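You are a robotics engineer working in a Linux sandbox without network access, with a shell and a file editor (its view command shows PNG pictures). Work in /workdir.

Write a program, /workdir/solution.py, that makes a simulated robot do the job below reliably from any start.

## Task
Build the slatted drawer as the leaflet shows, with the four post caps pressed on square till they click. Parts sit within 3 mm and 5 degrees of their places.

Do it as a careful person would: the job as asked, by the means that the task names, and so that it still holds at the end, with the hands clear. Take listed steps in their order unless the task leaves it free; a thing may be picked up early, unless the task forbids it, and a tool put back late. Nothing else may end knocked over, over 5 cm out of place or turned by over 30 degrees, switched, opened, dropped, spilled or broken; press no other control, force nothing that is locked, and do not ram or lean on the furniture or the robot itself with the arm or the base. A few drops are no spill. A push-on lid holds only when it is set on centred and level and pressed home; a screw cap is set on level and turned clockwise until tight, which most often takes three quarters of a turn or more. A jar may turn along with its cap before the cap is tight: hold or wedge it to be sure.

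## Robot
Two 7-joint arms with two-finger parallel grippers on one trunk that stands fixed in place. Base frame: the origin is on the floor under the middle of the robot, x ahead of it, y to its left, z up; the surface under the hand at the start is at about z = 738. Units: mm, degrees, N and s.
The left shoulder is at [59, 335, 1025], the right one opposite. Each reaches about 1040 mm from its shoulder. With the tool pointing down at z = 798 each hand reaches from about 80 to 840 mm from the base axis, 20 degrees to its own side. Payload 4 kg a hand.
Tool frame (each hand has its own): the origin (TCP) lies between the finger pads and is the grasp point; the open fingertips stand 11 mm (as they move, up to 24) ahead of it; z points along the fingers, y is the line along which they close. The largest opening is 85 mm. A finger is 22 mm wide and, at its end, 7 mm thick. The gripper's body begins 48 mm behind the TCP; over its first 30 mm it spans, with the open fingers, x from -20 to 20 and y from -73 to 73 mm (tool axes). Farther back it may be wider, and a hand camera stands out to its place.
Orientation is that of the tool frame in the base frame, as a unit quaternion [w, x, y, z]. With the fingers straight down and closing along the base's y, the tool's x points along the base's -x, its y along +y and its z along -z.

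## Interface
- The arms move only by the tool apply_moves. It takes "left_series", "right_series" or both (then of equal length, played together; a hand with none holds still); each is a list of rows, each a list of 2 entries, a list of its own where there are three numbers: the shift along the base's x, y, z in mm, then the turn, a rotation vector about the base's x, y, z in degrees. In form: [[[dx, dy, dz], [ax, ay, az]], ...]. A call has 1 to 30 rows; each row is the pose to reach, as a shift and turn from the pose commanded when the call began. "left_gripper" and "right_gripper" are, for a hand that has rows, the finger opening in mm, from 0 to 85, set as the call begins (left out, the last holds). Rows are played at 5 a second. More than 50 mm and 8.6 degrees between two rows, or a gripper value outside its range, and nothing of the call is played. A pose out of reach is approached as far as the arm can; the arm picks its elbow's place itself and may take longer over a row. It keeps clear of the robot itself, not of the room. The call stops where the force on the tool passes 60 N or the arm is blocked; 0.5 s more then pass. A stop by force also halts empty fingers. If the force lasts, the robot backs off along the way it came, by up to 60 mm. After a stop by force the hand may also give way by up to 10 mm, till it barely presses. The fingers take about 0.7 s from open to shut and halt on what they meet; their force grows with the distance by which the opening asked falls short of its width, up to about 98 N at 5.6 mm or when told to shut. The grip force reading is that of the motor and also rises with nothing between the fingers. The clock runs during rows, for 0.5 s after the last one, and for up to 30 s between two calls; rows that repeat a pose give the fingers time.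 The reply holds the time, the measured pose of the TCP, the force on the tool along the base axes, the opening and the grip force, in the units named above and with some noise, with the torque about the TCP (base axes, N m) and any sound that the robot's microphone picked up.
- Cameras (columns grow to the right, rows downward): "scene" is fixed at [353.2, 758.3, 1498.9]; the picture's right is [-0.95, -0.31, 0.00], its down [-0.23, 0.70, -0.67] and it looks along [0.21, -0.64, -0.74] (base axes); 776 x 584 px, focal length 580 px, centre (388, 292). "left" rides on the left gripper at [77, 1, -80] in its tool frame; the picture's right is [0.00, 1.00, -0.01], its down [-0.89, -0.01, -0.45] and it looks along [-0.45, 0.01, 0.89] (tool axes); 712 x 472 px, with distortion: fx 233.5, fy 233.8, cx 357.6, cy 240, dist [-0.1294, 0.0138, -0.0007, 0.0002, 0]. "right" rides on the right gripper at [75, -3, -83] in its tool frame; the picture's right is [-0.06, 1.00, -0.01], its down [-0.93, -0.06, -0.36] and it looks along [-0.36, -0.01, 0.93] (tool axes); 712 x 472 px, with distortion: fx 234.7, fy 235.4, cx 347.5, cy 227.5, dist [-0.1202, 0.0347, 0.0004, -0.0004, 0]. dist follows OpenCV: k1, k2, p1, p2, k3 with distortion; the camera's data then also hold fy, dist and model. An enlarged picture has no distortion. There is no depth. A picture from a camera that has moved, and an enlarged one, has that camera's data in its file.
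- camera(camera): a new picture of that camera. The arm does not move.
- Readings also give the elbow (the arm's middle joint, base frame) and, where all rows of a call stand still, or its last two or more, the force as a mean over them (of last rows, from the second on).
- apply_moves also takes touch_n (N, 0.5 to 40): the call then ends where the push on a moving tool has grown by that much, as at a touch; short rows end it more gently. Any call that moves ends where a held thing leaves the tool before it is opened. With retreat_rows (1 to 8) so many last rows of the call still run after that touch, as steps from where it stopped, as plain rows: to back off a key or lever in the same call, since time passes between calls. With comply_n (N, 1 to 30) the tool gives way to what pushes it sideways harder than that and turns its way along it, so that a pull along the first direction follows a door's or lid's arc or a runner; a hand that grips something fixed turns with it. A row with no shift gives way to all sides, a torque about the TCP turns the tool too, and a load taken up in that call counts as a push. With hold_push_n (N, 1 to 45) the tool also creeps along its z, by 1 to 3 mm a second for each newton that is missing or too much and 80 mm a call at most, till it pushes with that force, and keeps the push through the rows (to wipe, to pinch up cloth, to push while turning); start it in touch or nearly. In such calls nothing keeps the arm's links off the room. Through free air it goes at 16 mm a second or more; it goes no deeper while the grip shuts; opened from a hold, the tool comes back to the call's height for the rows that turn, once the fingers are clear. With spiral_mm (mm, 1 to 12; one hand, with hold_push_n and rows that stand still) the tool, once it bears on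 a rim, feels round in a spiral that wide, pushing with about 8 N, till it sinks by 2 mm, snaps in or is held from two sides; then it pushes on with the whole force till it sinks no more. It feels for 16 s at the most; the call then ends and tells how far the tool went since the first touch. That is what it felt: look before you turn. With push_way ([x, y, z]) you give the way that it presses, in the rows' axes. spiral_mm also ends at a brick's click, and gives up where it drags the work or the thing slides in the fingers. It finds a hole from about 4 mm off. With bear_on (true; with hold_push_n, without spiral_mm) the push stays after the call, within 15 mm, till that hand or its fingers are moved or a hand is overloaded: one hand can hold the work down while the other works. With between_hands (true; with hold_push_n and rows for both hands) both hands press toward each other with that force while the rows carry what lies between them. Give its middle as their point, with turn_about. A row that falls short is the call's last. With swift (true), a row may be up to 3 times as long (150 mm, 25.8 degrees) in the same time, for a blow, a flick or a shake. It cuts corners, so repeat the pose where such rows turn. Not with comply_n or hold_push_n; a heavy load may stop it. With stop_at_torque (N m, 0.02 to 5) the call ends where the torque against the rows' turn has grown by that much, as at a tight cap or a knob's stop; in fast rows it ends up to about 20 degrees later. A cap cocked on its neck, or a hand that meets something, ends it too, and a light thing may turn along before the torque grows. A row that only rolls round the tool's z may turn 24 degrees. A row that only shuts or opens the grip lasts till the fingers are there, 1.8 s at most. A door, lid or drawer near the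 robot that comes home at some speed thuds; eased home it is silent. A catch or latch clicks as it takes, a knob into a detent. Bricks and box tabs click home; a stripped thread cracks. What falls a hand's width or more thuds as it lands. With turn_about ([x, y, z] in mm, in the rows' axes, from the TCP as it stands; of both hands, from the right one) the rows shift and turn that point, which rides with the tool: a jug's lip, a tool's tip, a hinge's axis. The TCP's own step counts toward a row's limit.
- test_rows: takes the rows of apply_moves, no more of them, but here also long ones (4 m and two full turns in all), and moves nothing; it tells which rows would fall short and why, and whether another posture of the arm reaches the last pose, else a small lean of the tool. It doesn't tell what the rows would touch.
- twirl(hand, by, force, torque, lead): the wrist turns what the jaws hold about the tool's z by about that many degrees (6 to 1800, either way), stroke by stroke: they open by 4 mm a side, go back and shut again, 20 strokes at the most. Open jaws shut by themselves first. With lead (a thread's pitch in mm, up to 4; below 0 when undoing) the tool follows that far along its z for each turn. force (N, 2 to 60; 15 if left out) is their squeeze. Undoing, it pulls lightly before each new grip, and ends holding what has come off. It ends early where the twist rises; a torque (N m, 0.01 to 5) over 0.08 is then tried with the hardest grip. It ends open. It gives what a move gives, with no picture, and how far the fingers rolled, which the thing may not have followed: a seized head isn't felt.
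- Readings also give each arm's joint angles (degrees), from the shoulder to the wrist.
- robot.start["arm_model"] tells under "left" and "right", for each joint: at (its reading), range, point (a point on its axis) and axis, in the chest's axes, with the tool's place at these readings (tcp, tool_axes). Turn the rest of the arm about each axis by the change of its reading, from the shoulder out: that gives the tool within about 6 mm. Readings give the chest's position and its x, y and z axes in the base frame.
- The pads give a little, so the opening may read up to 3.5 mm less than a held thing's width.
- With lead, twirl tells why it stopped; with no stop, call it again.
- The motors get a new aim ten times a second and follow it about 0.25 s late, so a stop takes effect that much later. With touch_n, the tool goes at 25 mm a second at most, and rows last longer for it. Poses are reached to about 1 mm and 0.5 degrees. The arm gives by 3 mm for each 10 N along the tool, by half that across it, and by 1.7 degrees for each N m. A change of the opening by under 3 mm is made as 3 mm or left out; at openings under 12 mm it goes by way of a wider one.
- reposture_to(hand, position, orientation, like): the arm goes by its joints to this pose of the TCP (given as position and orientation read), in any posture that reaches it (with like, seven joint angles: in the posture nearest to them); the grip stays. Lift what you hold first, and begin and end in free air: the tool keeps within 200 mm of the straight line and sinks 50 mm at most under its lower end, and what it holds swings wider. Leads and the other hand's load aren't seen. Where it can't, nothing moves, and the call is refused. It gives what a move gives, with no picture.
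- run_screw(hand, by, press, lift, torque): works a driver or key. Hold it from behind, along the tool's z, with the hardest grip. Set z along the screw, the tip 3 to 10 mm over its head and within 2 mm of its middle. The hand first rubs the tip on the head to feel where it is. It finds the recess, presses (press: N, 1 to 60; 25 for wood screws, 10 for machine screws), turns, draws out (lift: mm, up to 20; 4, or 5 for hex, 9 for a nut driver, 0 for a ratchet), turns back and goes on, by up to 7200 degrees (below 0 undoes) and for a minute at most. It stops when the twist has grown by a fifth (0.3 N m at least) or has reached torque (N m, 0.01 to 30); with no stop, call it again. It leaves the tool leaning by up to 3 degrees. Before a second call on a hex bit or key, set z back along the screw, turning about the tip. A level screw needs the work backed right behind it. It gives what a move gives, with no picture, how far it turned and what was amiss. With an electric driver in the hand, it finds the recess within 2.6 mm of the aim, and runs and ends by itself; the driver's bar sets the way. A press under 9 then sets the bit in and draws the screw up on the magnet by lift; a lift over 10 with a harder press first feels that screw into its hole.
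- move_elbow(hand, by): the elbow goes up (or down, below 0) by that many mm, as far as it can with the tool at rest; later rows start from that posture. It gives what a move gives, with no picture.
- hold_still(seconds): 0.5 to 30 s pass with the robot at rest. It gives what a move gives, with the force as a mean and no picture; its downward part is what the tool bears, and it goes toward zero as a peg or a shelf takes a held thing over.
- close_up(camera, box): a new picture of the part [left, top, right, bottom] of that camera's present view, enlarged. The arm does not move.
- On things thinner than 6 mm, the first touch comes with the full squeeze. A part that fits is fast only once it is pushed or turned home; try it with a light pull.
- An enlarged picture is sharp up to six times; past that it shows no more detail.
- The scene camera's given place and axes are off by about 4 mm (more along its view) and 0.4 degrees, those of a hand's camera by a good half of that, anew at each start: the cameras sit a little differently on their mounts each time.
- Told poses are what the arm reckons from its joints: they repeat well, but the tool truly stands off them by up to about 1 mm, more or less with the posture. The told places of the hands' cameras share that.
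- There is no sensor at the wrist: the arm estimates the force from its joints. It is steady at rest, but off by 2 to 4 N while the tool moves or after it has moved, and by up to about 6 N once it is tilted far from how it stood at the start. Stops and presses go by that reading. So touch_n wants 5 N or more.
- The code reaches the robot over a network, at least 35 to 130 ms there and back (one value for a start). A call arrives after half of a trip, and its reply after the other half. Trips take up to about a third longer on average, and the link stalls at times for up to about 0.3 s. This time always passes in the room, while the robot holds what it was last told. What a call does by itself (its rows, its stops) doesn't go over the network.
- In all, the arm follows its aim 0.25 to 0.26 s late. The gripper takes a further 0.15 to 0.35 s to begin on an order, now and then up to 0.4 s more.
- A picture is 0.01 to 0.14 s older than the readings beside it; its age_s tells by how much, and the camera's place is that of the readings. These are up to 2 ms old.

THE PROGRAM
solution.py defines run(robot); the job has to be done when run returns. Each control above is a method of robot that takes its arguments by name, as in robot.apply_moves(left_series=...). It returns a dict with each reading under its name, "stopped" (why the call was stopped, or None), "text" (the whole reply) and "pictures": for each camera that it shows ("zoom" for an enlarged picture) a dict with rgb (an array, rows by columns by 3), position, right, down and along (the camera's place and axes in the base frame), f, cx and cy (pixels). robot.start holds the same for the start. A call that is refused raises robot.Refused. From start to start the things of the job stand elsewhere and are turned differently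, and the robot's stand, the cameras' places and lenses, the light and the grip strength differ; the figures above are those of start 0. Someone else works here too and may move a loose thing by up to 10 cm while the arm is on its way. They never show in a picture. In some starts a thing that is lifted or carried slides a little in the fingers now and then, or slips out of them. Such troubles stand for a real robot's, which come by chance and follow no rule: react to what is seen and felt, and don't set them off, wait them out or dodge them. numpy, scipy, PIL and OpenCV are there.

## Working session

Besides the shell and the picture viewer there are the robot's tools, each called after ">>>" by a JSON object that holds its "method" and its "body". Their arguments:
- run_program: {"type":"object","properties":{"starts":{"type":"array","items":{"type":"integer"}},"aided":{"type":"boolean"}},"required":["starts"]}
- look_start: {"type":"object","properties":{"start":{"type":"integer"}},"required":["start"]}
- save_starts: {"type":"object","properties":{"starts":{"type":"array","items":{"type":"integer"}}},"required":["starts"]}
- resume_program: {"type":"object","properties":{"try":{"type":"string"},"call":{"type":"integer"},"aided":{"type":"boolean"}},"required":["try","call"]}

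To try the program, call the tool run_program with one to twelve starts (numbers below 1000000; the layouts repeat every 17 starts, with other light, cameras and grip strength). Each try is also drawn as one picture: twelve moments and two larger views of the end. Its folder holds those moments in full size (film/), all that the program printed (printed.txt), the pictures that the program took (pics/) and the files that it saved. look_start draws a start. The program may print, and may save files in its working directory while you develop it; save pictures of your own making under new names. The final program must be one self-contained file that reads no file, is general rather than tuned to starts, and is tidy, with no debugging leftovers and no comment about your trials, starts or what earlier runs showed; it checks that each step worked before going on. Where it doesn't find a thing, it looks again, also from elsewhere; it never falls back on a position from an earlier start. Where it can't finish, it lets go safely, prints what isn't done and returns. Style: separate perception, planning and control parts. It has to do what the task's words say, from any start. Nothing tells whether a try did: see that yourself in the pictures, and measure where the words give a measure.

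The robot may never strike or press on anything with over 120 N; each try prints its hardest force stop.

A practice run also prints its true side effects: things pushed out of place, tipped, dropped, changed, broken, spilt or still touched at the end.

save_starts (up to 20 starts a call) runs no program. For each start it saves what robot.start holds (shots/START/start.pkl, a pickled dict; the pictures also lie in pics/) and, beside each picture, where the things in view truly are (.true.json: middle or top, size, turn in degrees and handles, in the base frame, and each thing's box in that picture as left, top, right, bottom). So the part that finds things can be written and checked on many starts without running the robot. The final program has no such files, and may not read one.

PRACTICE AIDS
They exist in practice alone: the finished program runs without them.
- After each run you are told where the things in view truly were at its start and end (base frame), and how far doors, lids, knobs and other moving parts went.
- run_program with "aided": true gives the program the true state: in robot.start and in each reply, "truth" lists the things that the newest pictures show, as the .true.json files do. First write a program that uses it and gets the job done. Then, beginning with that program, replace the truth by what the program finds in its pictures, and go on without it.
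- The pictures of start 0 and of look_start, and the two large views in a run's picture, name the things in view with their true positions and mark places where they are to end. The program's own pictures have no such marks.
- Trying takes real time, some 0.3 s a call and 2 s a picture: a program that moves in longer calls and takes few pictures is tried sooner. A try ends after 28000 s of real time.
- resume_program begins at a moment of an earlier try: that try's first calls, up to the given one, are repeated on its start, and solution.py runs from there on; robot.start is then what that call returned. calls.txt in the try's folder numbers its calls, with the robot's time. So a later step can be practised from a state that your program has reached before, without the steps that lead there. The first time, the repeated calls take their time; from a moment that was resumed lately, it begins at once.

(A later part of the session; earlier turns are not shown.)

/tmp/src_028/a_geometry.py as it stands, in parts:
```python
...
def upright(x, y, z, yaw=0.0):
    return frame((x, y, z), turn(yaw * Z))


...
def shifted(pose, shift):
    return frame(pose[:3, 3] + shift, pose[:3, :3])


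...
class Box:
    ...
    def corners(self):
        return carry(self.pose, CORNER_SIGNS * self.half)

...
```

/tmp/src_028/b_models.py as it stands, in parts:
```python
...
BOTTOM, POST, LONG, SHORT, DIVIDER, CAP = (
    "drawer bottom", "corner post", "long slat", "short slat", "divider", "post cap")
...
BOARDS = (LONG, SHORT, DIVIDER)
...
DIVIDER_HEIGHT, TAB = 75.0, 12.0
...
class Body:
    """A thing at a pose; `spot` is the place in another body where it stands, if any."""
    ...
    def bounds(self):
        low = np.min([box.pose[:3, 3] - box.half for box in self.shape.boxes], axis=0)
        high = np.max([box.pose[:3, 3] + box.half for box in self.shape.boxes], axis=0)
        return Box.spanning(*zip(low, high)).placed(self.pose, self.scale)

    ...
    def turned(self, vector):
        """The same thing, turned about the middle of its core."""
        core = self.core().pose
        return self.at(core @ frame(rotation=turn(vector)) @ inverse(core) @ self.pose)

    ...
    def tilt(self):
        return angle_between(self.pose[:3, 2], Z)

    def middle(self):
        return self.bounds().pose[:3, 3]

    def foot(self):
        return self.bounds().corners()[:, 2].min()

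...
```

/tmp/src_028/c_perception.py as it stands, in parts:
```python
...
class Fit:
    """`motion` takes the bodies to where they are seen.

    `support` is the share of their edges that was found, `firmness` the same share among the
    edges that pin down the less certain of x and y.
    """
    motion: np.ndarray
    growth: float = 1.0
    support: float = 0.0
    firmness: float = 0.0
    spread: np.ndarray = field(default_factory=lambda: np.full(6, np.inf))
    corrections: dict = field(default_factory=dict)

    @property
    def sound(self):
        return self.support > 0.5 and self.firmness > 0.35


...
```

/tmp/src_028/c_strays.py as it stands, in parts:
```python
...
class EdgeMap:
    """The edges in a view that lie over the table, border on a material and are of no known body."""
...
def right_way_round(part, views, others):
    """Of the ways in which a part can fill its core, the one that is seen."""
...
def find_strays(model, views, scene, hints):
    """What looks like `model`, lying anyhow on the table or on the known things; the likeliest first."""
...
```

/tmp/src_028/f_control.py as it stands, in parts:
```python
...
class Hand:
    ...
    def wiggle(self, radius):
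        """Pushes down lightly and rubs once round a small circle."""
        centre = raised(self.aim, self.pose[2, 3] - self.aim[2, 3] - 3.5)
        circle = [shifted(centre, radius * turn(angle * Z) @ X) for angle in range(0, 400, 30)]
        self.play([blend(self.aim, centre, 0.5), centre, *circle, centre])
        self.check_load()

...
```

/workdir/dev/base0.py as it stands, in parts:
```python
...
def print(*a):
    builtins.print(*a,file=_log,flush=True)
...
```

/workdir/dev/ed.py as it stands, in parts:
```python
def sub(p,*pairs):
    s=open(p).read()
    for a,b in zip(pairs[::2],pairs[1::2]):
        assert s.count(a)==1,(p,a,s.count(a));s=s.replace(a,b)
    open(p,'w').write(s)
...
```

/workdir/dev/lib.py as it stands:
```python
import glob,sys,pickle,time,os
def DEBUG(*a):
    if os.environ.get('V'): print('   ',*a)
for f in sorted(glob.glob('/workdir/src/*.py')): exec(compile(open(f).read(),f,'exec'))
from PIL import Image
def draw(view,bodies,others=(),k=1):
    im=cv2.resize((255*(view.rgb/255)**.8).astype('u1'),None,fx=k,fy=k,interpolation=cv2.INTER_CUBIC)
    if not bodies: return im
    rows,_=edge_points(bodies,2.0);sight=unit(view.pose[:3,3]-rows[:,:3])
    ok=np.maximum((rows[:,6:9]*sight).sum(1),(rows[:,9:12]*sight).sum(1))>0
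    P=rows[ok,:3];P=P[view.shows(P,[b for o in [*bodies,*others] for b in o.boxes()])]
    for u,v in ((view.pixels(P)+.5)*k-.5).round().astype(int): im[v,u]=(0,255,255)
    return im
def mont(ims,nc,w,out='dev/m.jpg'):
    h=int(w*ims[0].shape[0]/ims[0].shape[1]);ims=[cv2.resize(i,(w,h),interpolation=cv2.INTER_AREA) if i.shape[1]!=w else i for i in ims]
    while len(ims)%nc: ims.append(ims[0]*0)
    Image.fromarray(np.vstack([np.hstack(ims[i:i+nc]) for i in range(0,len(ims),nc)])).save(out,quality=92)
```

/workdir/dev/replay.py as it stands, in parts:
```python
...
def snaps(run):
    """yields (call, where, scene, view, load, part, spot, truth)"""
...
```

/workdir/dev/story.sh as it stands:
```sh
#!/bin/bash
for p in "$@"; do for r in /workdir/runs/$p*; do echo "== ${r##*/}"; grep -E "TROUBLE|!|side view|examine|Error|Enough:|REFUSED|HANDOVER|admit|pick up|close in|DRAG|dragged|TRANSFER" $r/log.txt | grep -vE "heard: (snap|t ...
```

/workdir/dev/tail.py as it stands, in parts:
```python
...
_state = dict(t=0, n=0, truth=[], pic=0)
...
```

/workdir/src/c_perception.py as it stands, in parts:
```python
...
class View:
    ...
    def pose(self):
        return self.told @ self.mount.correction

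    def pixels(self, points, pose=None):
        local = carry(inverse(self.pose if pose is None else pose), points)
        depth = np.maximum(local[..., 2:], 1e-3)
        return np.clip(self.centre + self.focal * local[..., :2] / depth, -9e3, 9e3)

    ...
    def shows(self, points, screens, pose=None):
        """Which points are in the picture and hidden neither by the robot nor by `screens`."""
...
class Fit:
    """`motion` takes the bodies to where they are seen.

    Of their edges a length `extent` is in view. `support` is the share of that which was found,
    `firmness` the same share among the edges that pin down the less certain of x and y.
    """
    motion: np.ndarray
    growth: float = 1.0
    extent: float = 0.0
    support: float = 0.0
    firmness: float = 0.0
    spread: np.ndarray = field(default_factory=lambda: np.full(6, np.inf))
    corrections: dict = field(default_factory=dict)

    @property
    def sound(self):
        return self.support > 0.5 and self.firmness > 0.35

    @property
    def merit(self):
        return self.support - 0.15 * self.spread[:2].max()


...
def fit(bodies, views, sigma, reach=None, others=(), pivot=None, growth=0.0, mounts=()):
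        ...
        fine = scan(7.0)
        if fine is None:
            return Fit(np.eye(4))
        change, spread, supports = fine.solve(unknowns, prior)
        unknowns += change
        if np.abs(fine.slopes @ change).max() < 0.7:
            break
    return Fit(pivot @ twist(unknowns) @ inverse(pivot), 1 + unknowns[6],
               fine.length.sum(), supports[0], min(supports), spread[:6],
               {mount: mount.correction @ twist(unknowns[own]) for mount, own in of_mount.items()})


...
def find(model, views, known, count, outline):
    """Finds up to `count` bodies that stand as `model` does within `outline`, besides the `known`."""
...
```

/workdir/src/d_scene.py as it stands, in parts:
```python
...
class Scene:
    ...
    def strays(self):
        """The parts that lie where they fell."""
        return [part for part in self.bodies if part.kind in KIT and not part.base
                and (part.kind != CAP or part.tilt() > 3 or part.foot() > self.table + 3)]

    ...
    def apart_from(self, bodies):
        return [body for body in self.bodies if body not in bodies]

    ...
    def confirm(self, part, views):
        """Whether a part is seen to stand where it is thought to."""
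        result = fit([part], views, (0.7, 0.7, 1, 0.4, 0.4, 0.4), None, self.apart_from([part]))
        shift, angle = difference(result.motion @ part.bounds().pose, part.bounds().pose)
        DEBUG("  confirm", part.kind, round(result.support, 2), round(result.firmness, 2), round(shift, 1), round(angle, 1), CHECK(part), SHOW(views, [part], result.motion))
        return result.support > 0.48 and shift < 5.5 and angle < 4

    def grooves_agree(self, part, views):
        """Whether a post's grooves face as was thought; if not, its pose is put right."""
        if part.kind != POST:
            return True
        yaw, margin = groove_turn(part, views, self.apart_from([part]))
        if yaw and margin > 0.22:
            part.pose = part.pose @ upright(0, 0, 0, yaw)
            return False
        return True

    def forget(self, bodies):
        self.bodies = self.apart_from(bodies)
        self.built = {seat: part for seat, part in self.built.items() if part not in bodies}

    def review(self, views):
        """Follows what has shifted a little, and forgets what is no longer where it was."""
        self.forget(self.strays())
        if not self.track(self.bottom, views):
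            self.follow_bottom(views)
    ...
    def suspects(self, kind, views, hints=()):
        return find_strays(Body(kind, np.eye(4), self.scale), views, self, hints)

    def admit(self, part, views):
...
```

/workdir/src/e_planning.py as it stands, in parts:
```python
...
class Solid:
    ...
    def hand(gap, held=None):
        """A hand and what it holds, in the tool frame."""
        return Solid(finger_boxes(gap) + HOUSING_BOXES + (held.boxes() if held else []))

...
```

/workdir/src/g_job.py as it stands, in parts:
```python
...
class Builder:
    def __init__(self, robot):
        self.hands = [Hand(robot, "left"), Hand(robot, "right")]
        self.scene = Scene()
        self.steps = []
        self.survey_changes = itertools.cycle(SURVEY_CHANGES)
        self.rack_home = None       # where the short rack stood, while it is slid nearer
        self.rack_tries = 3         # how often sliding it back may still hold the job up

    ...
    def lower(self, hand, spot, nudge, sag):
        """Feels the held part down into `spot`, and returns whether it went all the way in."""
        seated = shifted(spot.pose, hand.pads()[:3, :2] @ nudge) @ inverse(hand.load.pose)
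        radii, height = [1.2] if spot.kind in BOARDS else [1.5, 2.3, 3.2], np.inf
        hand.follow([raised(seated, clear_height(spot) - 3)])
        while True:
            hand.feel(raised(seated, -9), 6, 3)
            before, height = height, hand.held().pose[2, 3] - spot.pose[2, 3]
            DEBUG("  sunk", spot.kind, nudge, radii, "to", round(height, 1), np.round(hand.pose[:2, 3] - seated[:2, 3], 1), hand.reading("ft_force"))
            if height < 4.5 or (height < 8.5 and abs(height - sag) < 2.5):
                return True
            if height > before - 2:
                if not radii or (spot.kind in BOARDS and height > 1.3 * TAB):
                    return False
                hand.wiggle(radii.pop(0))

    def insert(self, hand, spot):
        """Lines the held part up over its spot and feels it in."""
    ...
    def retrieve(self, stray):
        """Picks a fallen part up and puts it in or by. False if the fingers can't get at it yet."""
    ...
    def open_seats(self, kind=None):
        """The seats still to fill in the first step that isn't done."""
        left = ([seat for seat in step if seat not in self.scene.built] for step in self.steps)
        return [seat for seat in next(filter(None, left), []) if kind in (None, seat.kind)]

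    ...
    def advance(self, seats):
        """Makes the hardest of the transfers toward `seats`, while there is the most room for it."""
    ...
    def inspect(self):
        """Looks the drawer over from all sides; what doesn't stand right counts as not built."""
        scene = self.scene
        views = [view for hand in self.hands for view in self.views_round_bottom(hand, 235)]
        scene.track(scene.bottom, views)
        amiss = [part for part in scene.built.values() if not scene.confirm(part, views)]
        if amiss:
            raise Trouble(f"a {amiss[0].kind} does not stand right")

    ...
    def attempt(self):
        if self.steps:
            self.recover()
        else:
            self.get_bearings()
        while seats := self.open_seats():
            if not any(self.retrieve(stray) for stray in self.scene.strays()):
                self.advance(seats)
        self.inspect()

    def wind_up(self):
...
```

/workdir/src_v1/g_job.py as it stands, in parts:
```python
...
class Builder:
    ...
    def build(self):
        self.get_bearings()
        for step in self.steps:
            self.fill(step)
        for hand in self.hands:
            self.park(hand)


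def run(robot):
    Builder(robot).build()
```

```bash
cd /workdir && cat > dev/t46.py <<'E'
exec(open('/workdir/dev/replay.py').read())
ims=[]
for run,c in (('030_start290',110),('030_start292',200),('030_start295',140)):
    ss=[s for s in snaps(run) if 'seek' in s.where]
    g=[s for s in ss if c-11<s.i<=c][-4:]
    views=[s.mk() for s in g];S=g[-1].S;_state['truth']=g[-1].truth
    p=right_way_round(S.suspects(POST,views)[0],views,S.bodies)
    print(p.pose.round(2))
    for v in views:
        im=draw(v,[p],(),2.5);u,w=np.int32(v.pixels(p.middle())*2.5);im=np.pad(im,((200,200),(200,200),(0,0)));ims.append(np.uint8(255*(im[w+50:w+350,u+25:u+375]/255)**.7))
mont(ims,4,350)
E
OMP_NUM_THREADS=1 python3 dev/t46.py; N=14 dev/story.sh 030_start290
```

```text
[[ 4.0000e-02  7.8000e-01 -6.3000e-01  3.8471e+02]
 [ 3.0000e-02  6.3000e-01  7.8000e-01  1.2768e+02]
 [ 1.0000e+00 -5.0000e-02  0.0000e+00  7.4910e+02]
 [ 0.0000e+00  0.0000e+00  0.0000e+00  1.0000e+00]]
[[ 0.0000e+00  4.2000e-01  9.1000e-01  5.7300e+02]
 [-0.0000e+00 -9.1000e-01  4.2000e-01  1.7890e+02]
 [ 1.0000e+00 -1.0000e-02 -0.0000e+00  7.6031e+02]
 [ 0.0000e+00  0.0000e+00  0.0000e+00  1.0000e+00]]
[[ 5.5000e-01  0.0000e+00  8.4000e-01  4.1871e+02]
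 [-8.4000e-01 -1.0000e-02  5.5000e-01 -2.0018e+02]
 [ 1.0000e-02 -1.0000e+00 -0.0000e+00  7.6099e+02]
 [ 0.0000e+00  0.0000e+00  0.0000e+00  1.0000e+00]]
== 030_start290
 57   97.4 TRANSFER corner post left tilt 0 cost 0.9 seat [116.  71.   0.]
 66  132.3 TROUBLE INDUCED fall of a corner post at 12/21
110  208.5   admit corner post 0.93 90 err(-0.8 -0.2 0.2, 89.9 tilt 90)
110  208.5   pick up corner post right 1.3 legs 1 width 24 lean 0 46
115  226.9   close in corner post 0.95 [-2.6 0.5 1.8 | -0.1 0.5 -0.0] err(-2.1 -0.2 1.6, 82.7 tilt 90) 
119  234.0 HANDOVER corner post right [520. -20. 967.] 90
124  242.7   close in corner post 0.9 [0.6 0.4 -0.8 | 0.3 1.0 0.2] err(-0.1 -0.1 1.6, 89.4 tilt 45) 
129  251.2 TRANSFER corner post left tilt 0 cost 0.4 seat [116.  71.   0.]
138  267.8 TRANSFER corner post left tilt 0 cost 2.7 seat [116.  71.   0.]
151  292.0 TRANSFER corner post left tilt 0 cost 0.8 seat [-116.  -71.    0.]
167  321.6 TRANSFER corner post left tilt 0 cost 0.8 seat [-116.   71.    0.]
183  347.9 TRANSFER corner post left tilt 0 cost 0.8 seat [116. -71.   0.]
190  361.5    ! apply_moves heard: thud / stopped in row 7 (left hand): the held thing left the tool
191  362.8 TROUBLE a corner post slipped out of the left hand
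```

View /workdir/dev/m.jpg

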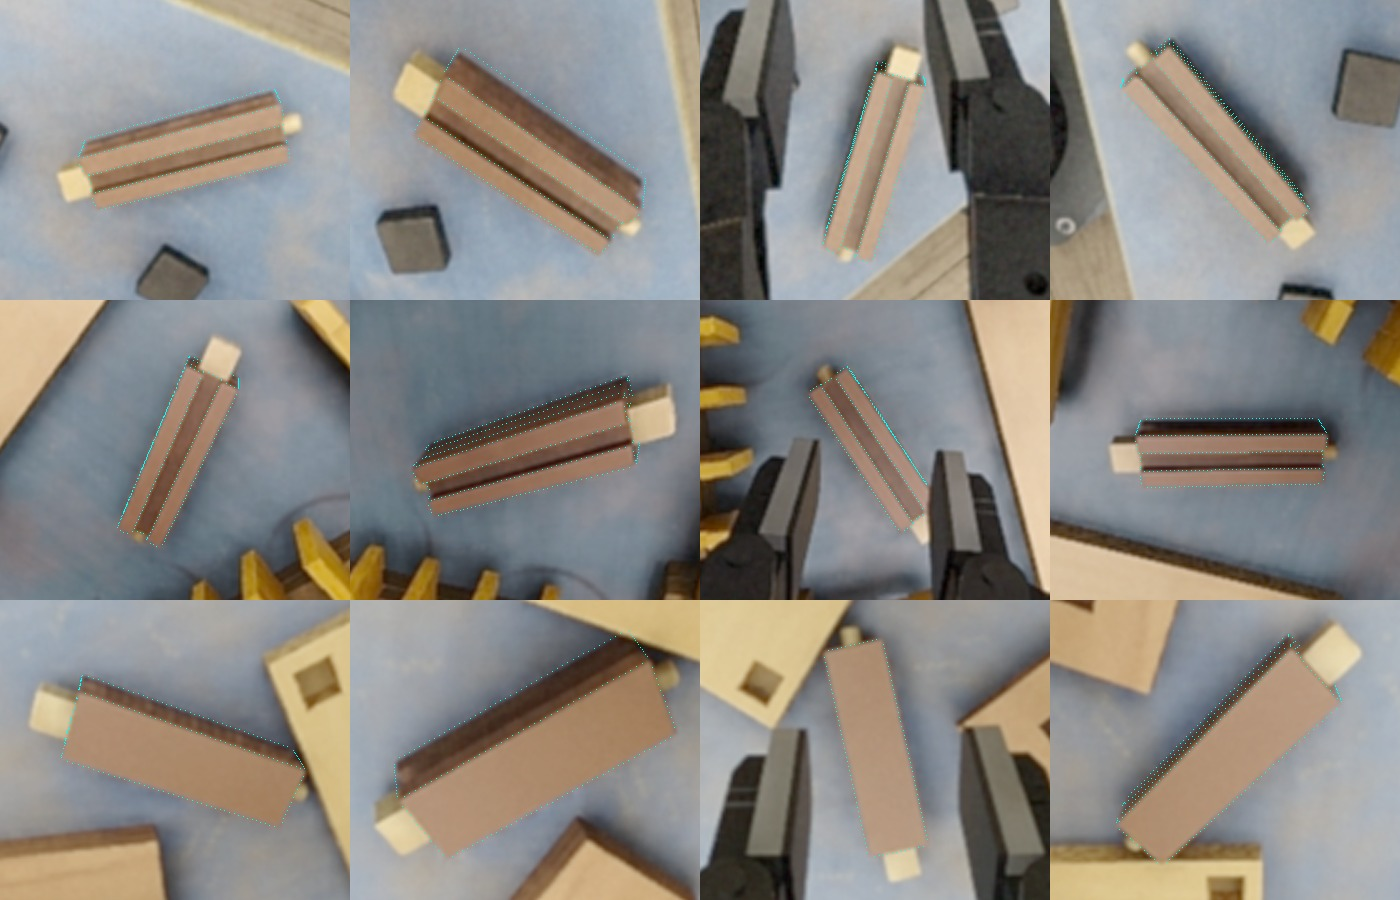

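```bash
cd /workdir && python3 - <<'E'
import sys; sys.path.insert(0,'dev')
from ed import sub
sub('src/c_perception.py','''    Of their edges a length `extent` is in view. `support` is the share of that which was found,
    `firmness` the same share among the edges that pin down the less certain of x and y.
''','''    `support` is the share of their edges that was found, `firmness` the same share among the
    edges that pin down the less certain of x and y.
''','''    extent: float = 0.0
''','','fine.length.sum(), supports[0],','supports[0],')
sub('src/d_scene.py','''        return result.support > 0.48 and shift < 5.5 and angle < 4

    def grooves_agree(self, part, views):
        """Whether a post's grooves face as was thought; if not, its pose is put right."""
''','''        return result.support > 0.48 and shift < (5.5 if result.support > 0.75 else 3.2) and angle < 4

    def grooves_agree(self, part, views):
        """Whether a post's grooves face as was thought; if not, its pose is put right and it isn't built."""
''','''            part.pose = part.pose @ upright(0, 0, 0, yaw)
            return False
        return True

    def forget(self, bodies):
        self.bodies = self.apart_from(bodies)
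        self.built = {seat: part for seat, part in self.built.items() if part not in bodies}
''','''            part.pose = part.pose @ upright(0, 0, 0, yaw)
            self.unbuild([part])
            return False
        return True

    def unbuild(self, parts):
        self.built = {seat: part for seat, part in self.built.items() if part not in parts}

    def forget(self, bodies):
        self.bodies = self.apart_from(bodies)
        self.unbuild(bodies)
''')
sub('src/g_job.py','''            if height > before - 2:
                if not radii or (spot.kind in BOARDS and height > 1.3 * TAB):
                    return False
                hand.wiggle(radii.pop(0))
''','''            if spot.kind in BOARDS and height > max(1.3 * TAB, before - 12):
                return False    # caught by one end; more pushing would turn it in the fingers
            if height > before - 2:
                if not radii:
                    return False
                hand.wiggle(radii.pop(0))
''','''        amiss = [part for part in scene.built.values() if not scene.confirm(part, views)]
''','''        amiss = [part for part in scene.built.values()
                 if not (scene.grooves_agree(part, views) and scene.confirm(part, views))]
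''','''        while seats := self.open_seats():
            if not any(self.retrieve(stray) for stray in self.scene.strays()):
                self.advance(seats)
        self.inspect()
''','''        for step in self.steps:
            while any(seat not in self.scene.built for seat in step):
                if not any(self.retrieve(stray) for stray in self.scene.strays()):
                    self.advance(self.open_seats())
            parts = [self.scene.built[seat] for seat in step]
            if parts not in self.inspected or step is self.steps[-1]:
                self.inspected.append(parts)
                self.inspect()
''','''        self.steps = []
''','''        self.steps = []
        self.inspected = []         # for each step that has been looked over, its parts
''')
E
N=60 dev/story.sh 030_start289 | tail -28;  N=80 dev/story.sh 030_start290 | tail -22
```

```text
224  422.0 TRANSFER divider left tilt 0 cost 0.8 stopover [ 0. 68. 28.]
238  451.1 TRANSFER short slat left tilt 0 cost 2.8 seat [116.   0.  45.]
251  479.2 TRANSFER long slat left tilt 0 cost 2.7 seat [ 0. 71. 45.]
264  506.5 TRANSFER long slat left tilt 0 cost 2.5 seat [  0. -71.  45.]
277  535.9 TRANSFER short slat left tilt 0 cost 2.5 seat [-116.    0.   45.]
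286  551.5 TROUBLE INDUCED fall of a short slat at 5/20
330  628.2   admit short slat 0.95 90 err(-0.4 0.2 0.0, 0.1 tilt 90)
330  628.2   pick up short slat left 4.0 legs 1 width 35 lean 0 34
334  643.0   close in short slat 0.94 [-1.2 0.4 0.0 | 0.1 0.4 -0.1] err(-1.4 0.7 0.1, 0.1 tilt 90) 
341  657.8   side view 0.97 [0.1 -1.2 -0.0 | -0.2 -0.3 -0.5]
341  657.8   examine 0.0 [0.0 0.0 0.0 | 0.0 0.0 0.0]  err(-1.3 0.7 0.4, 0.8 tilt 135)
341  657.8 HANDOVER short slat left [600.  -2. 974.] 90
348  674.7   close in short slat 0.96 [-0.5 0.3 -0.6 | -0.0 0.7 0.3] err(0.5 -0.3 -0.4, 0.1 tilt 132) 
358  698.9   side view 0.93 [0.0 -0.3 -0.2 | 0.2 -0.7 0.6]
358  698.9   examine 0.0 [-0.0 -0.1 0.1 | 0.0 0.0 0.0]  err(0.4 -0.2 -0.0, -0.1 tilt 134)
358  698.9 TRANSFER short slat right tilt -10 cost 6.0 seat [-116.    0.   45.]
378  741.5 TRANSFER divider left tilt 0 cost 0.8 seat [0. 0. 0.]
392  769.3 TRANSFER post cap right tilt 0 cost 5.5 seat [-116.  -71.   91.]
410  799.8 TRANSFER post cap right tilt 0 cost 4.6 seat [-116.   71.   91.]
429  833.7 TRANSFER post cap left tilt 0 cost 4.4 seat [116. -71.  91.]
439  855.7 TROUBLE INDUCED fall of a post cap at 13/17
475  896.8 TRANSFER post cap left tilt 0 cost 4.4 seat [116.  71.  91.]
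493  933.9 TROUBLE no post cap can be taken to its place
527  972.7 TROUBLE no post cap can be taken to its place
561 1013.1 TROUBLE no post cap can be taken to its place
596 1054.0 TROUBLE no post cap can be taken to its place
631 1103.6 TROUBLE no post cap can be taken to its place
665 1144.1 TROUBLE no post cap can be taken to its place
525 1061.9   examine 0.1 [-0.6 1.3 1.4 | 0.0 0.0 0.0]  err(-0.7 -0.6 -0.6, 0.9 tilt 135)
525 1061.9 TRANSFER long slat left tilt 0 cost 7.5 seat [  0. -71.   0.]
535 1083.4   side view 1.0 [-0.3 0.9 1.6 | -0.1 6.2 0.2]
535 1083.4   examine 0.1 [2.9 -4.1 -5.0 | 1.9 -4.0 4.3]  err(0.2 -0.8 0.4, -0.5 tilt 135)
544 1104.0 TRANSFER short slat left tilt 0 cost 2.7 seat [116.   0.   0.]
558 1134.1 TRANSFER divider left tilt 0 cost 0.8 stopover [ 0. 68. 28.]
571 1157.9 TRANSFER long slat left tilt 0 cost 3.6 seat [  0. -71.  45.]
584 1186.0 TRANSFER long slat left tilt 0 cost 3.1 seat [ 0. 71. 45.]
597 1213.1 TRANSFER short slat left tilt 0 cost 2.9 seat [-116.    0.   45.]
610 1240.8 TRANSFER short slat left tilt 0 cost 2.6 seat [116.   0.  45.]
623 1268.8 TRANSFER divider left tilt 0 cost 0.8 seat [0. 0. 0.]
637 1298.1 TRANSFER post cap right tilt 10 cost 6.0 seat [116.  71.  91.]
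647 1318.8 TROUBLE INDUCED fall of a post cap at 2/9
682 1357.5 TRANSFER post cap left tilt 0 cost 4.6 seat [116.  71.  91.]
700 1393.0 TRANSFER post cap right tilt 0 cost 4.4 seat [-116.   71.   91.]
718 1422.2 TRANSFER post cap left tilt 0 cost 4.4 seat [116. -71.  91.]
736 1454.0 TROUBLE no post cap can be taken to its place
770 1492.0 TROUBLE no post cap can be taken to its place
804 1539.1 TROUBLE no post cap can be taken to its place
838 1580.7 TROUBLE no post cap can be taken to its place
873 1622.8 TROUBLE no post cap can be taken to its place
907 1670.3 TROUBLE no post cap can be taken to its place
```

```bash
cd /workdir && tail -n 12 runs/030_start289/printed.txt | cut -c1-200; grep -h "stray\|admit" runs/030_start289/log.txt runs/030_start290/log.txt | grep cap | head; python3 - <<'E'
from PIL import Image
import glob
ims=[]
for r in ('289','290'):
    fs=sorted(glob.glob(f'runs/030_start{r}/film/*'));print(fs[-3:])
    ims+= [Image.open(f).convert('RGB').resize((700,525)) for f in fs[-2:]]
m=Image.new('RGB',(1400,1050))
for i,im in enumerate(ims): m.paste(im,(i%2*700,i//2*525))
m.save('dev/m.jpg',quality=90)
E
```

```text
Not done: no post cap can be taken to its place. Not in place: 1 x post cap
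['runs/030_start289/film/09_889s.png', 'runs/030_start289/film/10_1042s.png', 'runs/030_start289/film/11_1156s.png']
['runs/030_start290/film/09_1201s.png', 'runs/030_start290/film/10_1480s.png', 'runs/030_start290/film/11_1683s.png']
```

View /workdir/dev/m.jpg

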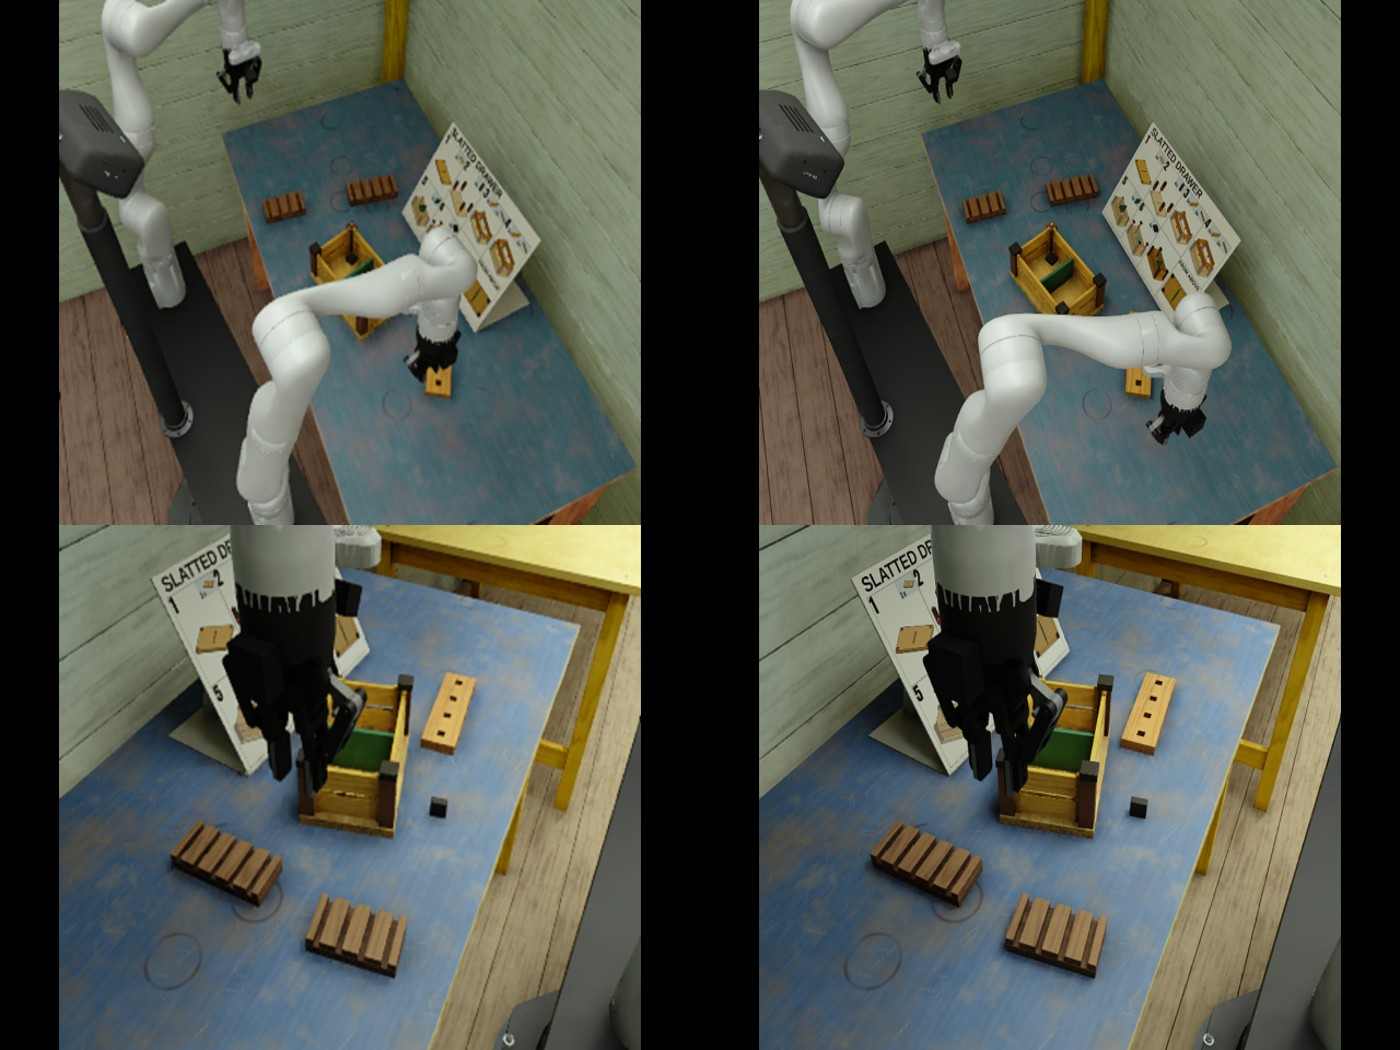

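```bash
cd /workdir && cat > dev/t47.py <<'E'
exec(open('/workdir/dev/replay.py').read())
ims=[]
run='030_start290'
ss=[s for s in snaps(run) if 'survey' in s.where and 647<s.i<=682]
views=[s.mk() for s in ss];S=ss[-1].S
print(len(views),[v.mount.gains for v in views[::8]], S.outline, S.table)
P=np.array([421,168,751.])
for v in views:
    if v.shows(P[None],[]).all():
        m=EdgeMap(v,'black',S);u,w=np.int32(v.pixels(P))
        cr=lambda a:cv2.resize(np.pad(a,((40,40),(40,40),(0,0)))[w:w+80,u:u+80],(200,200),interpolation=cv2.INTER_NEAREST)
        g=lambda a:np.uint8(np.clip(np.dstack([a]*3)*255,0,255))
        ims.append(np.vstack([cr(draw(v,[])),cr(g(m.like)),cr(g(np.abs(m.edges)))])); print(v.rgb[w,u].round())
mont(ims,len(ims),200)
E
OMP_NUM_THREADS=1 python3 dev/t47.py
```

```text
16 [array([1.1026666 , 1.        , 0.96332735], dtype=float32), array([1.0714742 , 1.        , 0.97182864], dtype=float32)] [[1008.  490.]
 [ 980.  838.]
 [ 388.  838.]
 [ 298.  764.]
 [ 282.  724.]
 [ 280.  718.]
 [ 280.  670.]
 [ 342. -322.]
 [ 348. -414.]
 [ 350. -440.]
 [ 356. -514.]
 [ 358. -518.]
 [ 360. -520.]
 [ 396. -546.]
 [ 400. -548.]
 [ 422. -548.]
 [ 738. -528.]
 [1008. -510.]] 737.0662801608887
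[123. 114. 102.]
[122. 114.  98.]
[57. 49. 43.]
[84. 78. 69.]
[135. 126. 112.]
[140. 131. 116.]
[119. 110.  97.]
```

View /workdir/dev/m.jpg

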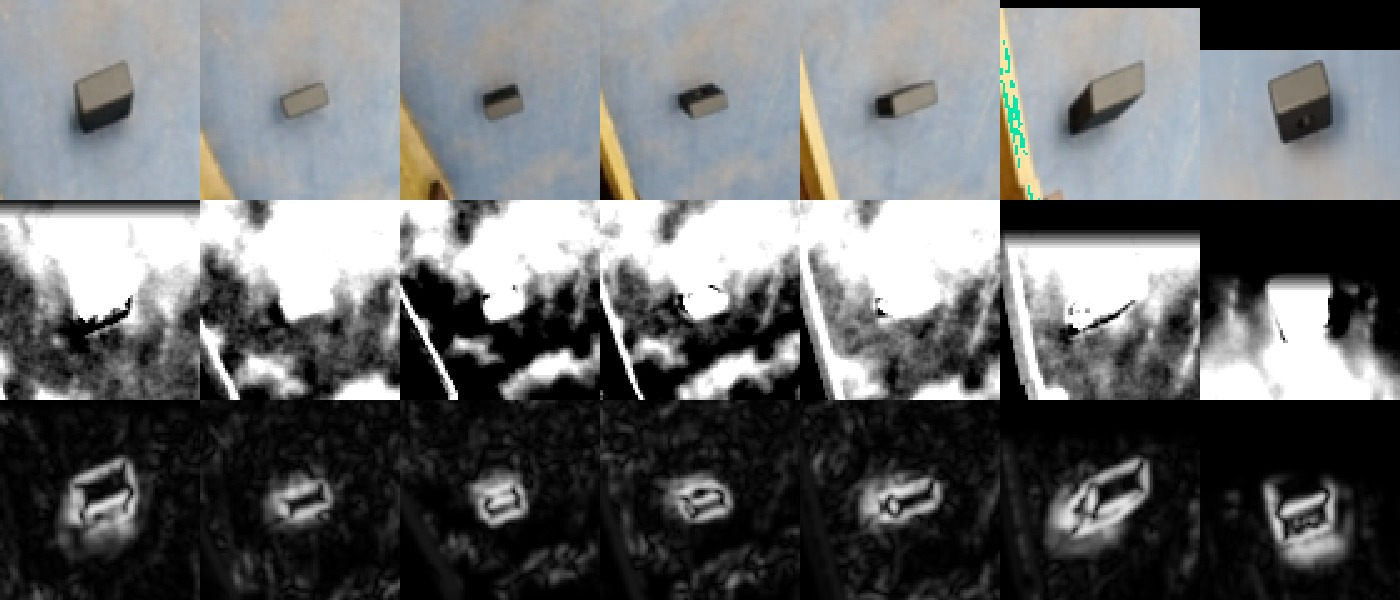

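```bash
cd /workdir && sed -n 406,600p src/c_perception.py
```

```text
# ---- Finding things on the table -----------------------------------------------------

def balance_colours(views, height):
    """Takes each camera's colour cast out of its pictures, by the blue-grey of the table."""
    x, y = np.mgrid[-200:200:15, -550:550:15]
    points = np.dstack([x + WORK_CENTRE[0], y + WORK_CENTRE[1], np.full(x.shape, height)])
    for mount in dict.fromkeys(view.mount for view in views):
        own = [view for view in views if view.mount is mount]
        log = np.log(np.vstack([view.colours(view.pixels(points))[view.shows(points, [])] for view in own]) + 5)
        warmth = log[:, 0] - log[:, 2]
        bare = log[warmth <= np.median(warmth)]
        mount.gains = np.float32(np.exp(TABLE_TINT - np.median(bare - bare[:, 1:2], axis=0)))
        for view in own:
            view.rgb *= mount.gains


def plan_map(views, height, area, cue, tall=False):
    """A cue's value over the plane at `height`, from the views that look most steeply on it.

    The flanks of `tall` things look like their tops, so for those all views have to agree.
    """
    xs, ys = (np.arange(low, high, MAP_CELL) for low, high in zip(*area))
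    cells = np.stack([*np.meshgrid(xs, ys, indexing="ij"), np.full((len(xs), len(ys)), height)], -1)
    total, weights, agreed = np.zeros(cells.shape[:2]), np.full(cells.shape[:2], 1e-6), 1.0
    for view in views:
        pixels, sight = view.pixels(cells), view.pose[:3, 3] - cells
        free, steep = view.free(pixels), sight[..., 2] ** 2 / (sight ** 2).sum(-1)
        if free.any():
            value = cue(view.colours(pixels), view)
            total += free * steep ** 5 * value
            weights += free * steep ** 5
            if tall:
                solid = cv2.morphologyEx(value, cv2.MORPH_CLOSE, np.ones((7, 7)))
                agreed *= 1 - 0.5 * free * ramp(steep, 0.15, 0.4) * (1 - solid)
    if tall:
        agreed *= 0.3 + 0.7 * ramp(weights, 0, 0.1)
    return (agreed * total / weights).astype(np.float32), cells


def cue_for(material):
    """What tells a material from its surroundings on a plan map."""
    def cue(rgb, view):
        some = view.rgb[::6, ::6].reshape(-1, 3)
        table = some[(likeness(some, "table") > 0.9) & (some[:, 2] > 40)]
        ratio = np.log((rgb + 5) / (np.median(table if len(table) > 50 else some, axis=0) + 5))
        red, blue = ratio[..., 0], ratio[..., 2]
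        if material == "black":
            return likeness(rgb, "drab") * (ramp(blue, 0.8, -1) + ramp(red - blue, 0, 0.6)) / 2
        if material == "white":
            return likeness(rgb, material) * ramp(red, -0.35, 0.45)
        if material == "wood":
            return likeness(rgb, material) * ramp(red, -0.4, 0.9)
        if material == "pale":
            return ramp(red - blue, 0.2, 0.45) * ramp(red, 0, 0.5)
        return likeness(rgb, material)
    return cue


def footprint_kernel(half, yaw):
    """Weighs a turned rectangle against a border along its sides and its ends."""
    slack = max(0.0, 0.25 * (half[1] - 30))
    border = 9 + 2 * slack
    count = int((norm(half) + border) / MAP_CELL) + 2
    cells = np.stack(np.meshgrid(*[np.arange(-count, count + 1) * MAP_CELL] * 2, indexing="ij"), -1)
    beyond = np.abs(cells @ turn(yaw * Z)[:2, :2]) - half
    within = ramp(beyond, MAP_CELL / 2, -MAP_CELL / 2)
    beside = ramp(beyond, border + MAP_CELL, border) - ramp(beyond - slack, MAP_CELL / 2, -MAP_CELL / 2)
    zones = (within[..., 0] * within[..., 1], within[..., 0] * beside[..., 1],
             beside[..., 0] * within[..., 1])
    ends = 0.5 if half[0] < 2 * half[1] else 0.25
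    return sum(share * zone / zone.sum() for share, zone in zip((1, ends - 1, -ends), zones))


def peaks(values, cells, kernels, half, count, allowed=True):
    """The places and yaws at which `kernels` answer most on a plan map, best first and `half` apart."""
    best, best_yaw = np.full(values.shape, -np.inf, np.float32), np.zeros(values.shape)
    for yaw, kernel in kernels.items():
        score = cv2.filter2D(values, -1, kernel.astype(np.float32), borderType=cv2.BORDER_REPLICATE)
        best_yaw[score > best] = yaw
        best = np.maximum(best, score)
    best = np.where(allowed, best, -np.inf)
    for _ in range(count):
        at = np.unravel_index(np.argmax(best), best.shape)
        if best[at] < 0.08:
            return
        yield cells[at], best_yaw[at]
        local = (cells - cells[at])[..., :2] @ turn(best_yaw[at] * Z)[:2, :2]
        best[np.all(np.abs(local) < half, axis=-1)] = -np.inf


def footprint_peaks(values, cells, half, count, allowed):
    """The likeliest places and yaws of a rectangle on a plan map, best first."""
    period = 90 if np.isclose(*half) else 180
    yaws = np.arange(0, period, np.clip(np.degrees(max(3.5, half[1] / 12) / half[0]), 2, 10))
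    return peaks(values, cells, {yaw: footprint_kernel(half, yaw) for yaw in yaws}, half + 8, count, allowed)


def within(outline, places):
    """How far places lie inside a convex, anticlockwise outline."""
    sides = unit(np.roll(outline, -1, axis=0) - outline)
    inward = np.column_stack([-sides[:, 1], sides[:, 0]])
    return (places[..., :2] @ inward.T - (outline * inward).sum(1)).min(axis=-1)


def find_table(views, height):
    """The outline of the table top in front of the robot."""
    values, cells = plan_map(views, height, TABLE_AREA, cue_for("table"))
    solid = cv2.morphologyEx(np.uint8(cv2.blur(values, (7, 7)) > 0.5), cv2.MORPH_OPEN, np.ones((11, 11)))
    labels = cv2.connectedComponents(solid)[1]
    around = np.unique(labels[(norm(cells[..., :2] - WORK_CENTRE) < 300) & (labels > 0)])
    top = cells[np.isin(labels, around)][:, :2]
    if len(top) < 0.3 * labels.size:
        return np.array(rectangle(*np.ptp(TABLE_AREA, axis=0) / 2, *np.mean(TABLE_AREA, axis=0)))
    return cv2.convexHull(np.float32(top))[:, 0]


def find(model, views, known, count, outline):
    """Finds up to `count` bodies that stand as `model` does within `outline`, besides the `known`."""
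    half = model.bounds().half[:2]
    crest = {POST: STUD, LONG: EAR, SHORT: EAR}.get(model.kind, 0) * model.scale
    values, cells = plan_map(views, model.top() - crest, TABLE_AREA, cue_for(model.shape.material),
                             model.kind in (POST, DIVIDER))
    allowed = within(outline, cells) > 0
    for other in known:
        allowed &= other.bounds().distance(cells - 2 * Z) > max(3, half.min() - 1.5)
    least, plenty = (0.68, 0.8) if model.kind == CAP else (0.55, 0.68)
    found = {}
    for place, yaw in footprint_peaks(values, cells, half, 45 if model.kind == CAP else 2 * count + 10, allowed):
        for flip in (0, 90, 180, 270) if model.kind == POST else (0,):
            body = model.at(upright(*place[:2], 0, yaw + flip) @ model.pose)
            others = [other for other in (*known, *found) if not other.coincides(body)]
            result = fit_resting([body], views, others, 6, min(25, 350 / half[0]))
            body, merit = body.at(result.motion @ body.pose), result.merit
            rivals = [other for other in (*known, *found) if other.coincides(body)]
            DEBUG("find", model.kind, np.round(place), round(yaw + flip), round(result.support, 2), round(result.firmness, 2), np.round(result.spread[:2], 1))
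            if merit > max([least] + [found.get(other, np.inf) for other in rivals]):
                found = {other: found[other] for other in found if other not in rivals} | {body: merit}
        if sum(merit > plenty for merit in found.values()) >= count:
            break
    return sorted(found, key=found.get, reverse=True)[:count]


def find_bottom(views, scene, height_doubt, growth):
    """Finds the drawer bottom on the table; its height and size are fitted within the given doubts."""
    values, cells = plan_map(views, scene.table + PLATE * scene.scale, TABLE_AREA, cue_for("pale"))
    half, best, best_merit = Body(BOTTOM, np.eye(4), scene.scale).bounds().half[:2], None, 0.45
    for place, yaw in footprint_peaks(values, cells, half, 6, within(scene.outline, cells) > 0):
        for size in np.unique(scene.scale + growth * np.array([-1, -0.5, 0, 0.5, 1])):
            body = Body(BOTTOM, upright(*place, yaw), size)
            result = fit_resting([body], views, (), 12, 3, height_doubt, growth=growth)
            DEBUG("find", BOTTOM, np.round(place), round(yaw), round(result.merit, 2))
            if result.merit > best_merit:
                best, best_merit = Body(BOTTOM, result.motion @ body.pose, size * result.growth), result.merit
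        if best_merit > 0.7:
            break
    return best


def leaflet_kernel(yaw):
    """Weighs a strip of paper against the table in front of it and at its ends."""
    ticks = np.arange(-125, 126) * MAP_CELL
    grid = np.stack(np.meshgrid(ticks, ticks, indexing="ij"), -1)
    back, aside = np.moveaxis(grid @ turn(yaw * Z)[:2, :2], -1, 0)
    paper = (back > 0) & (back < 14) & (np.abs(aside) < 195)
    before = (back < 0) & (back > -14) & (np.abs(aside) < 195)
    beside = (back > 0) & (back < 14) & (np.abs(np.abs(aside) - 230) < 15)
    return paper / paper.sum() - 0.7 * before / before.sum() - 0.3 * beside / beside.sum()


def find_leaflet(views, table):
    """Finds the leaflet by its lower edge, where white paper meets the table."""
    values, cells = plan_map(views, table + 3, ((500, -600), (1200, 700)), cue_for("white"))
    kernels, best, best_support = {yaw: leaflet_kernel(yaw) for yaw in range(-45, 46, 3)}, None, 0.5
    for place, yaw in peaks(values, cells, kernels, (20, 300), 6):
        pose = upright(*place, yaw) @ frame(rotation=turn(-LEAFLET_SLOPE * Y))
        for size in (0.94, 0.97, 1.0, 1.03, 1.06):
            result = fit([Body(LEAFLET, pose, size)], views, (6, 20, 6, 2, 3, 2), (3, 20, 3, 0, 0, 0), growth=0.02)
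            if result.support > best_support:
                best, best_support = Body(LEAFLET, result.motion @ pose, size * result.growth), result.support
        DEBUG("leaflet", np.round(place), round(best_support, 2))
        if best_support > 0.75:
            break
    return best
```

```bash
cd /workdir && python3 - <<'E'
import sys; sys.path.insert(0,'dev')
from ed import sub
sub('src/c_perception.py','''    half = model.bounds().half[:2]
    crest''','''    half = np.ptp(model.bounds().corners(), axis=0)[:2] / 2
    crest''')
sub('src/d_scene.py','''        return find_strays(Body(kind, np.eye(4), self.scale), views, self, hints)
''','''        """What may be a fallen part. A cap's edges are short, so it is also looked for as it stands on one side."""
        model = Body(kind, np.eye(4), self.scale)
        if kind == CAP and not hints:
            tipped = model.turned(90 * X)
            tipped.pose = shifted(tipped.pose, [*-tipped.middle()[:2], self.table - tipped.foot()])
            hints = find(tipped, views, self.bodies, 1, self.outline)
        return find_strays(model, views, self, hints)
''')
E
cat > dev/t47.py <<'E'
exec(open('/workdir/dev/replay.py').read())
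for run,c in (('030_start290',647),('030_start289',439)):
    ss=[s for s in snaps(run) if 'survey' in s.where and c<s.i]
    for k in range(0,64,16):
        g=ss[k:k+16];views=[s.mk() for s in g];S=g[-1].S;t=time.time()
        print(run,g[-1].i,[(p.middle().round(),round(p.tilt())) for p in S.suspects(CAP,views)],round(time.time()-t))
E
OMP_NUM_THREADS=1 python3 dev/t47.py
```

```text
030_start290 682 [(array([421., 167., 752.]), 89), (array([437., 410., 774.]), 92)] 9
030_start290 770 [(array([420., 167., 751.]), 90), (array([402., 398., 776.]), 112), (array([493., 420., 779.]), 101)] 11
030_start290 804 [(array([420., 167., 751.]), 89), (array([488., 442., 758.]), 75), (array([432., 425., 777.]), 103)] 10
030_start290 838 [(array([421., 167., 752.]), 90), (array([406., 403., 773.]), 87)] 9
030_start289 475 [(array([565., 120., 762.]), 178)] 15
030_start289 527 [(array([564., 119., 762.]), 178), (array([622.,  16., 741.]), 90)] 16
030_start289 561 [(array([564., 120., 762.]), 1), (array([636., 339., 743.]), 136)] 16
030_start289 596 [(array([565., 120., 762.]), 178)] 15
```

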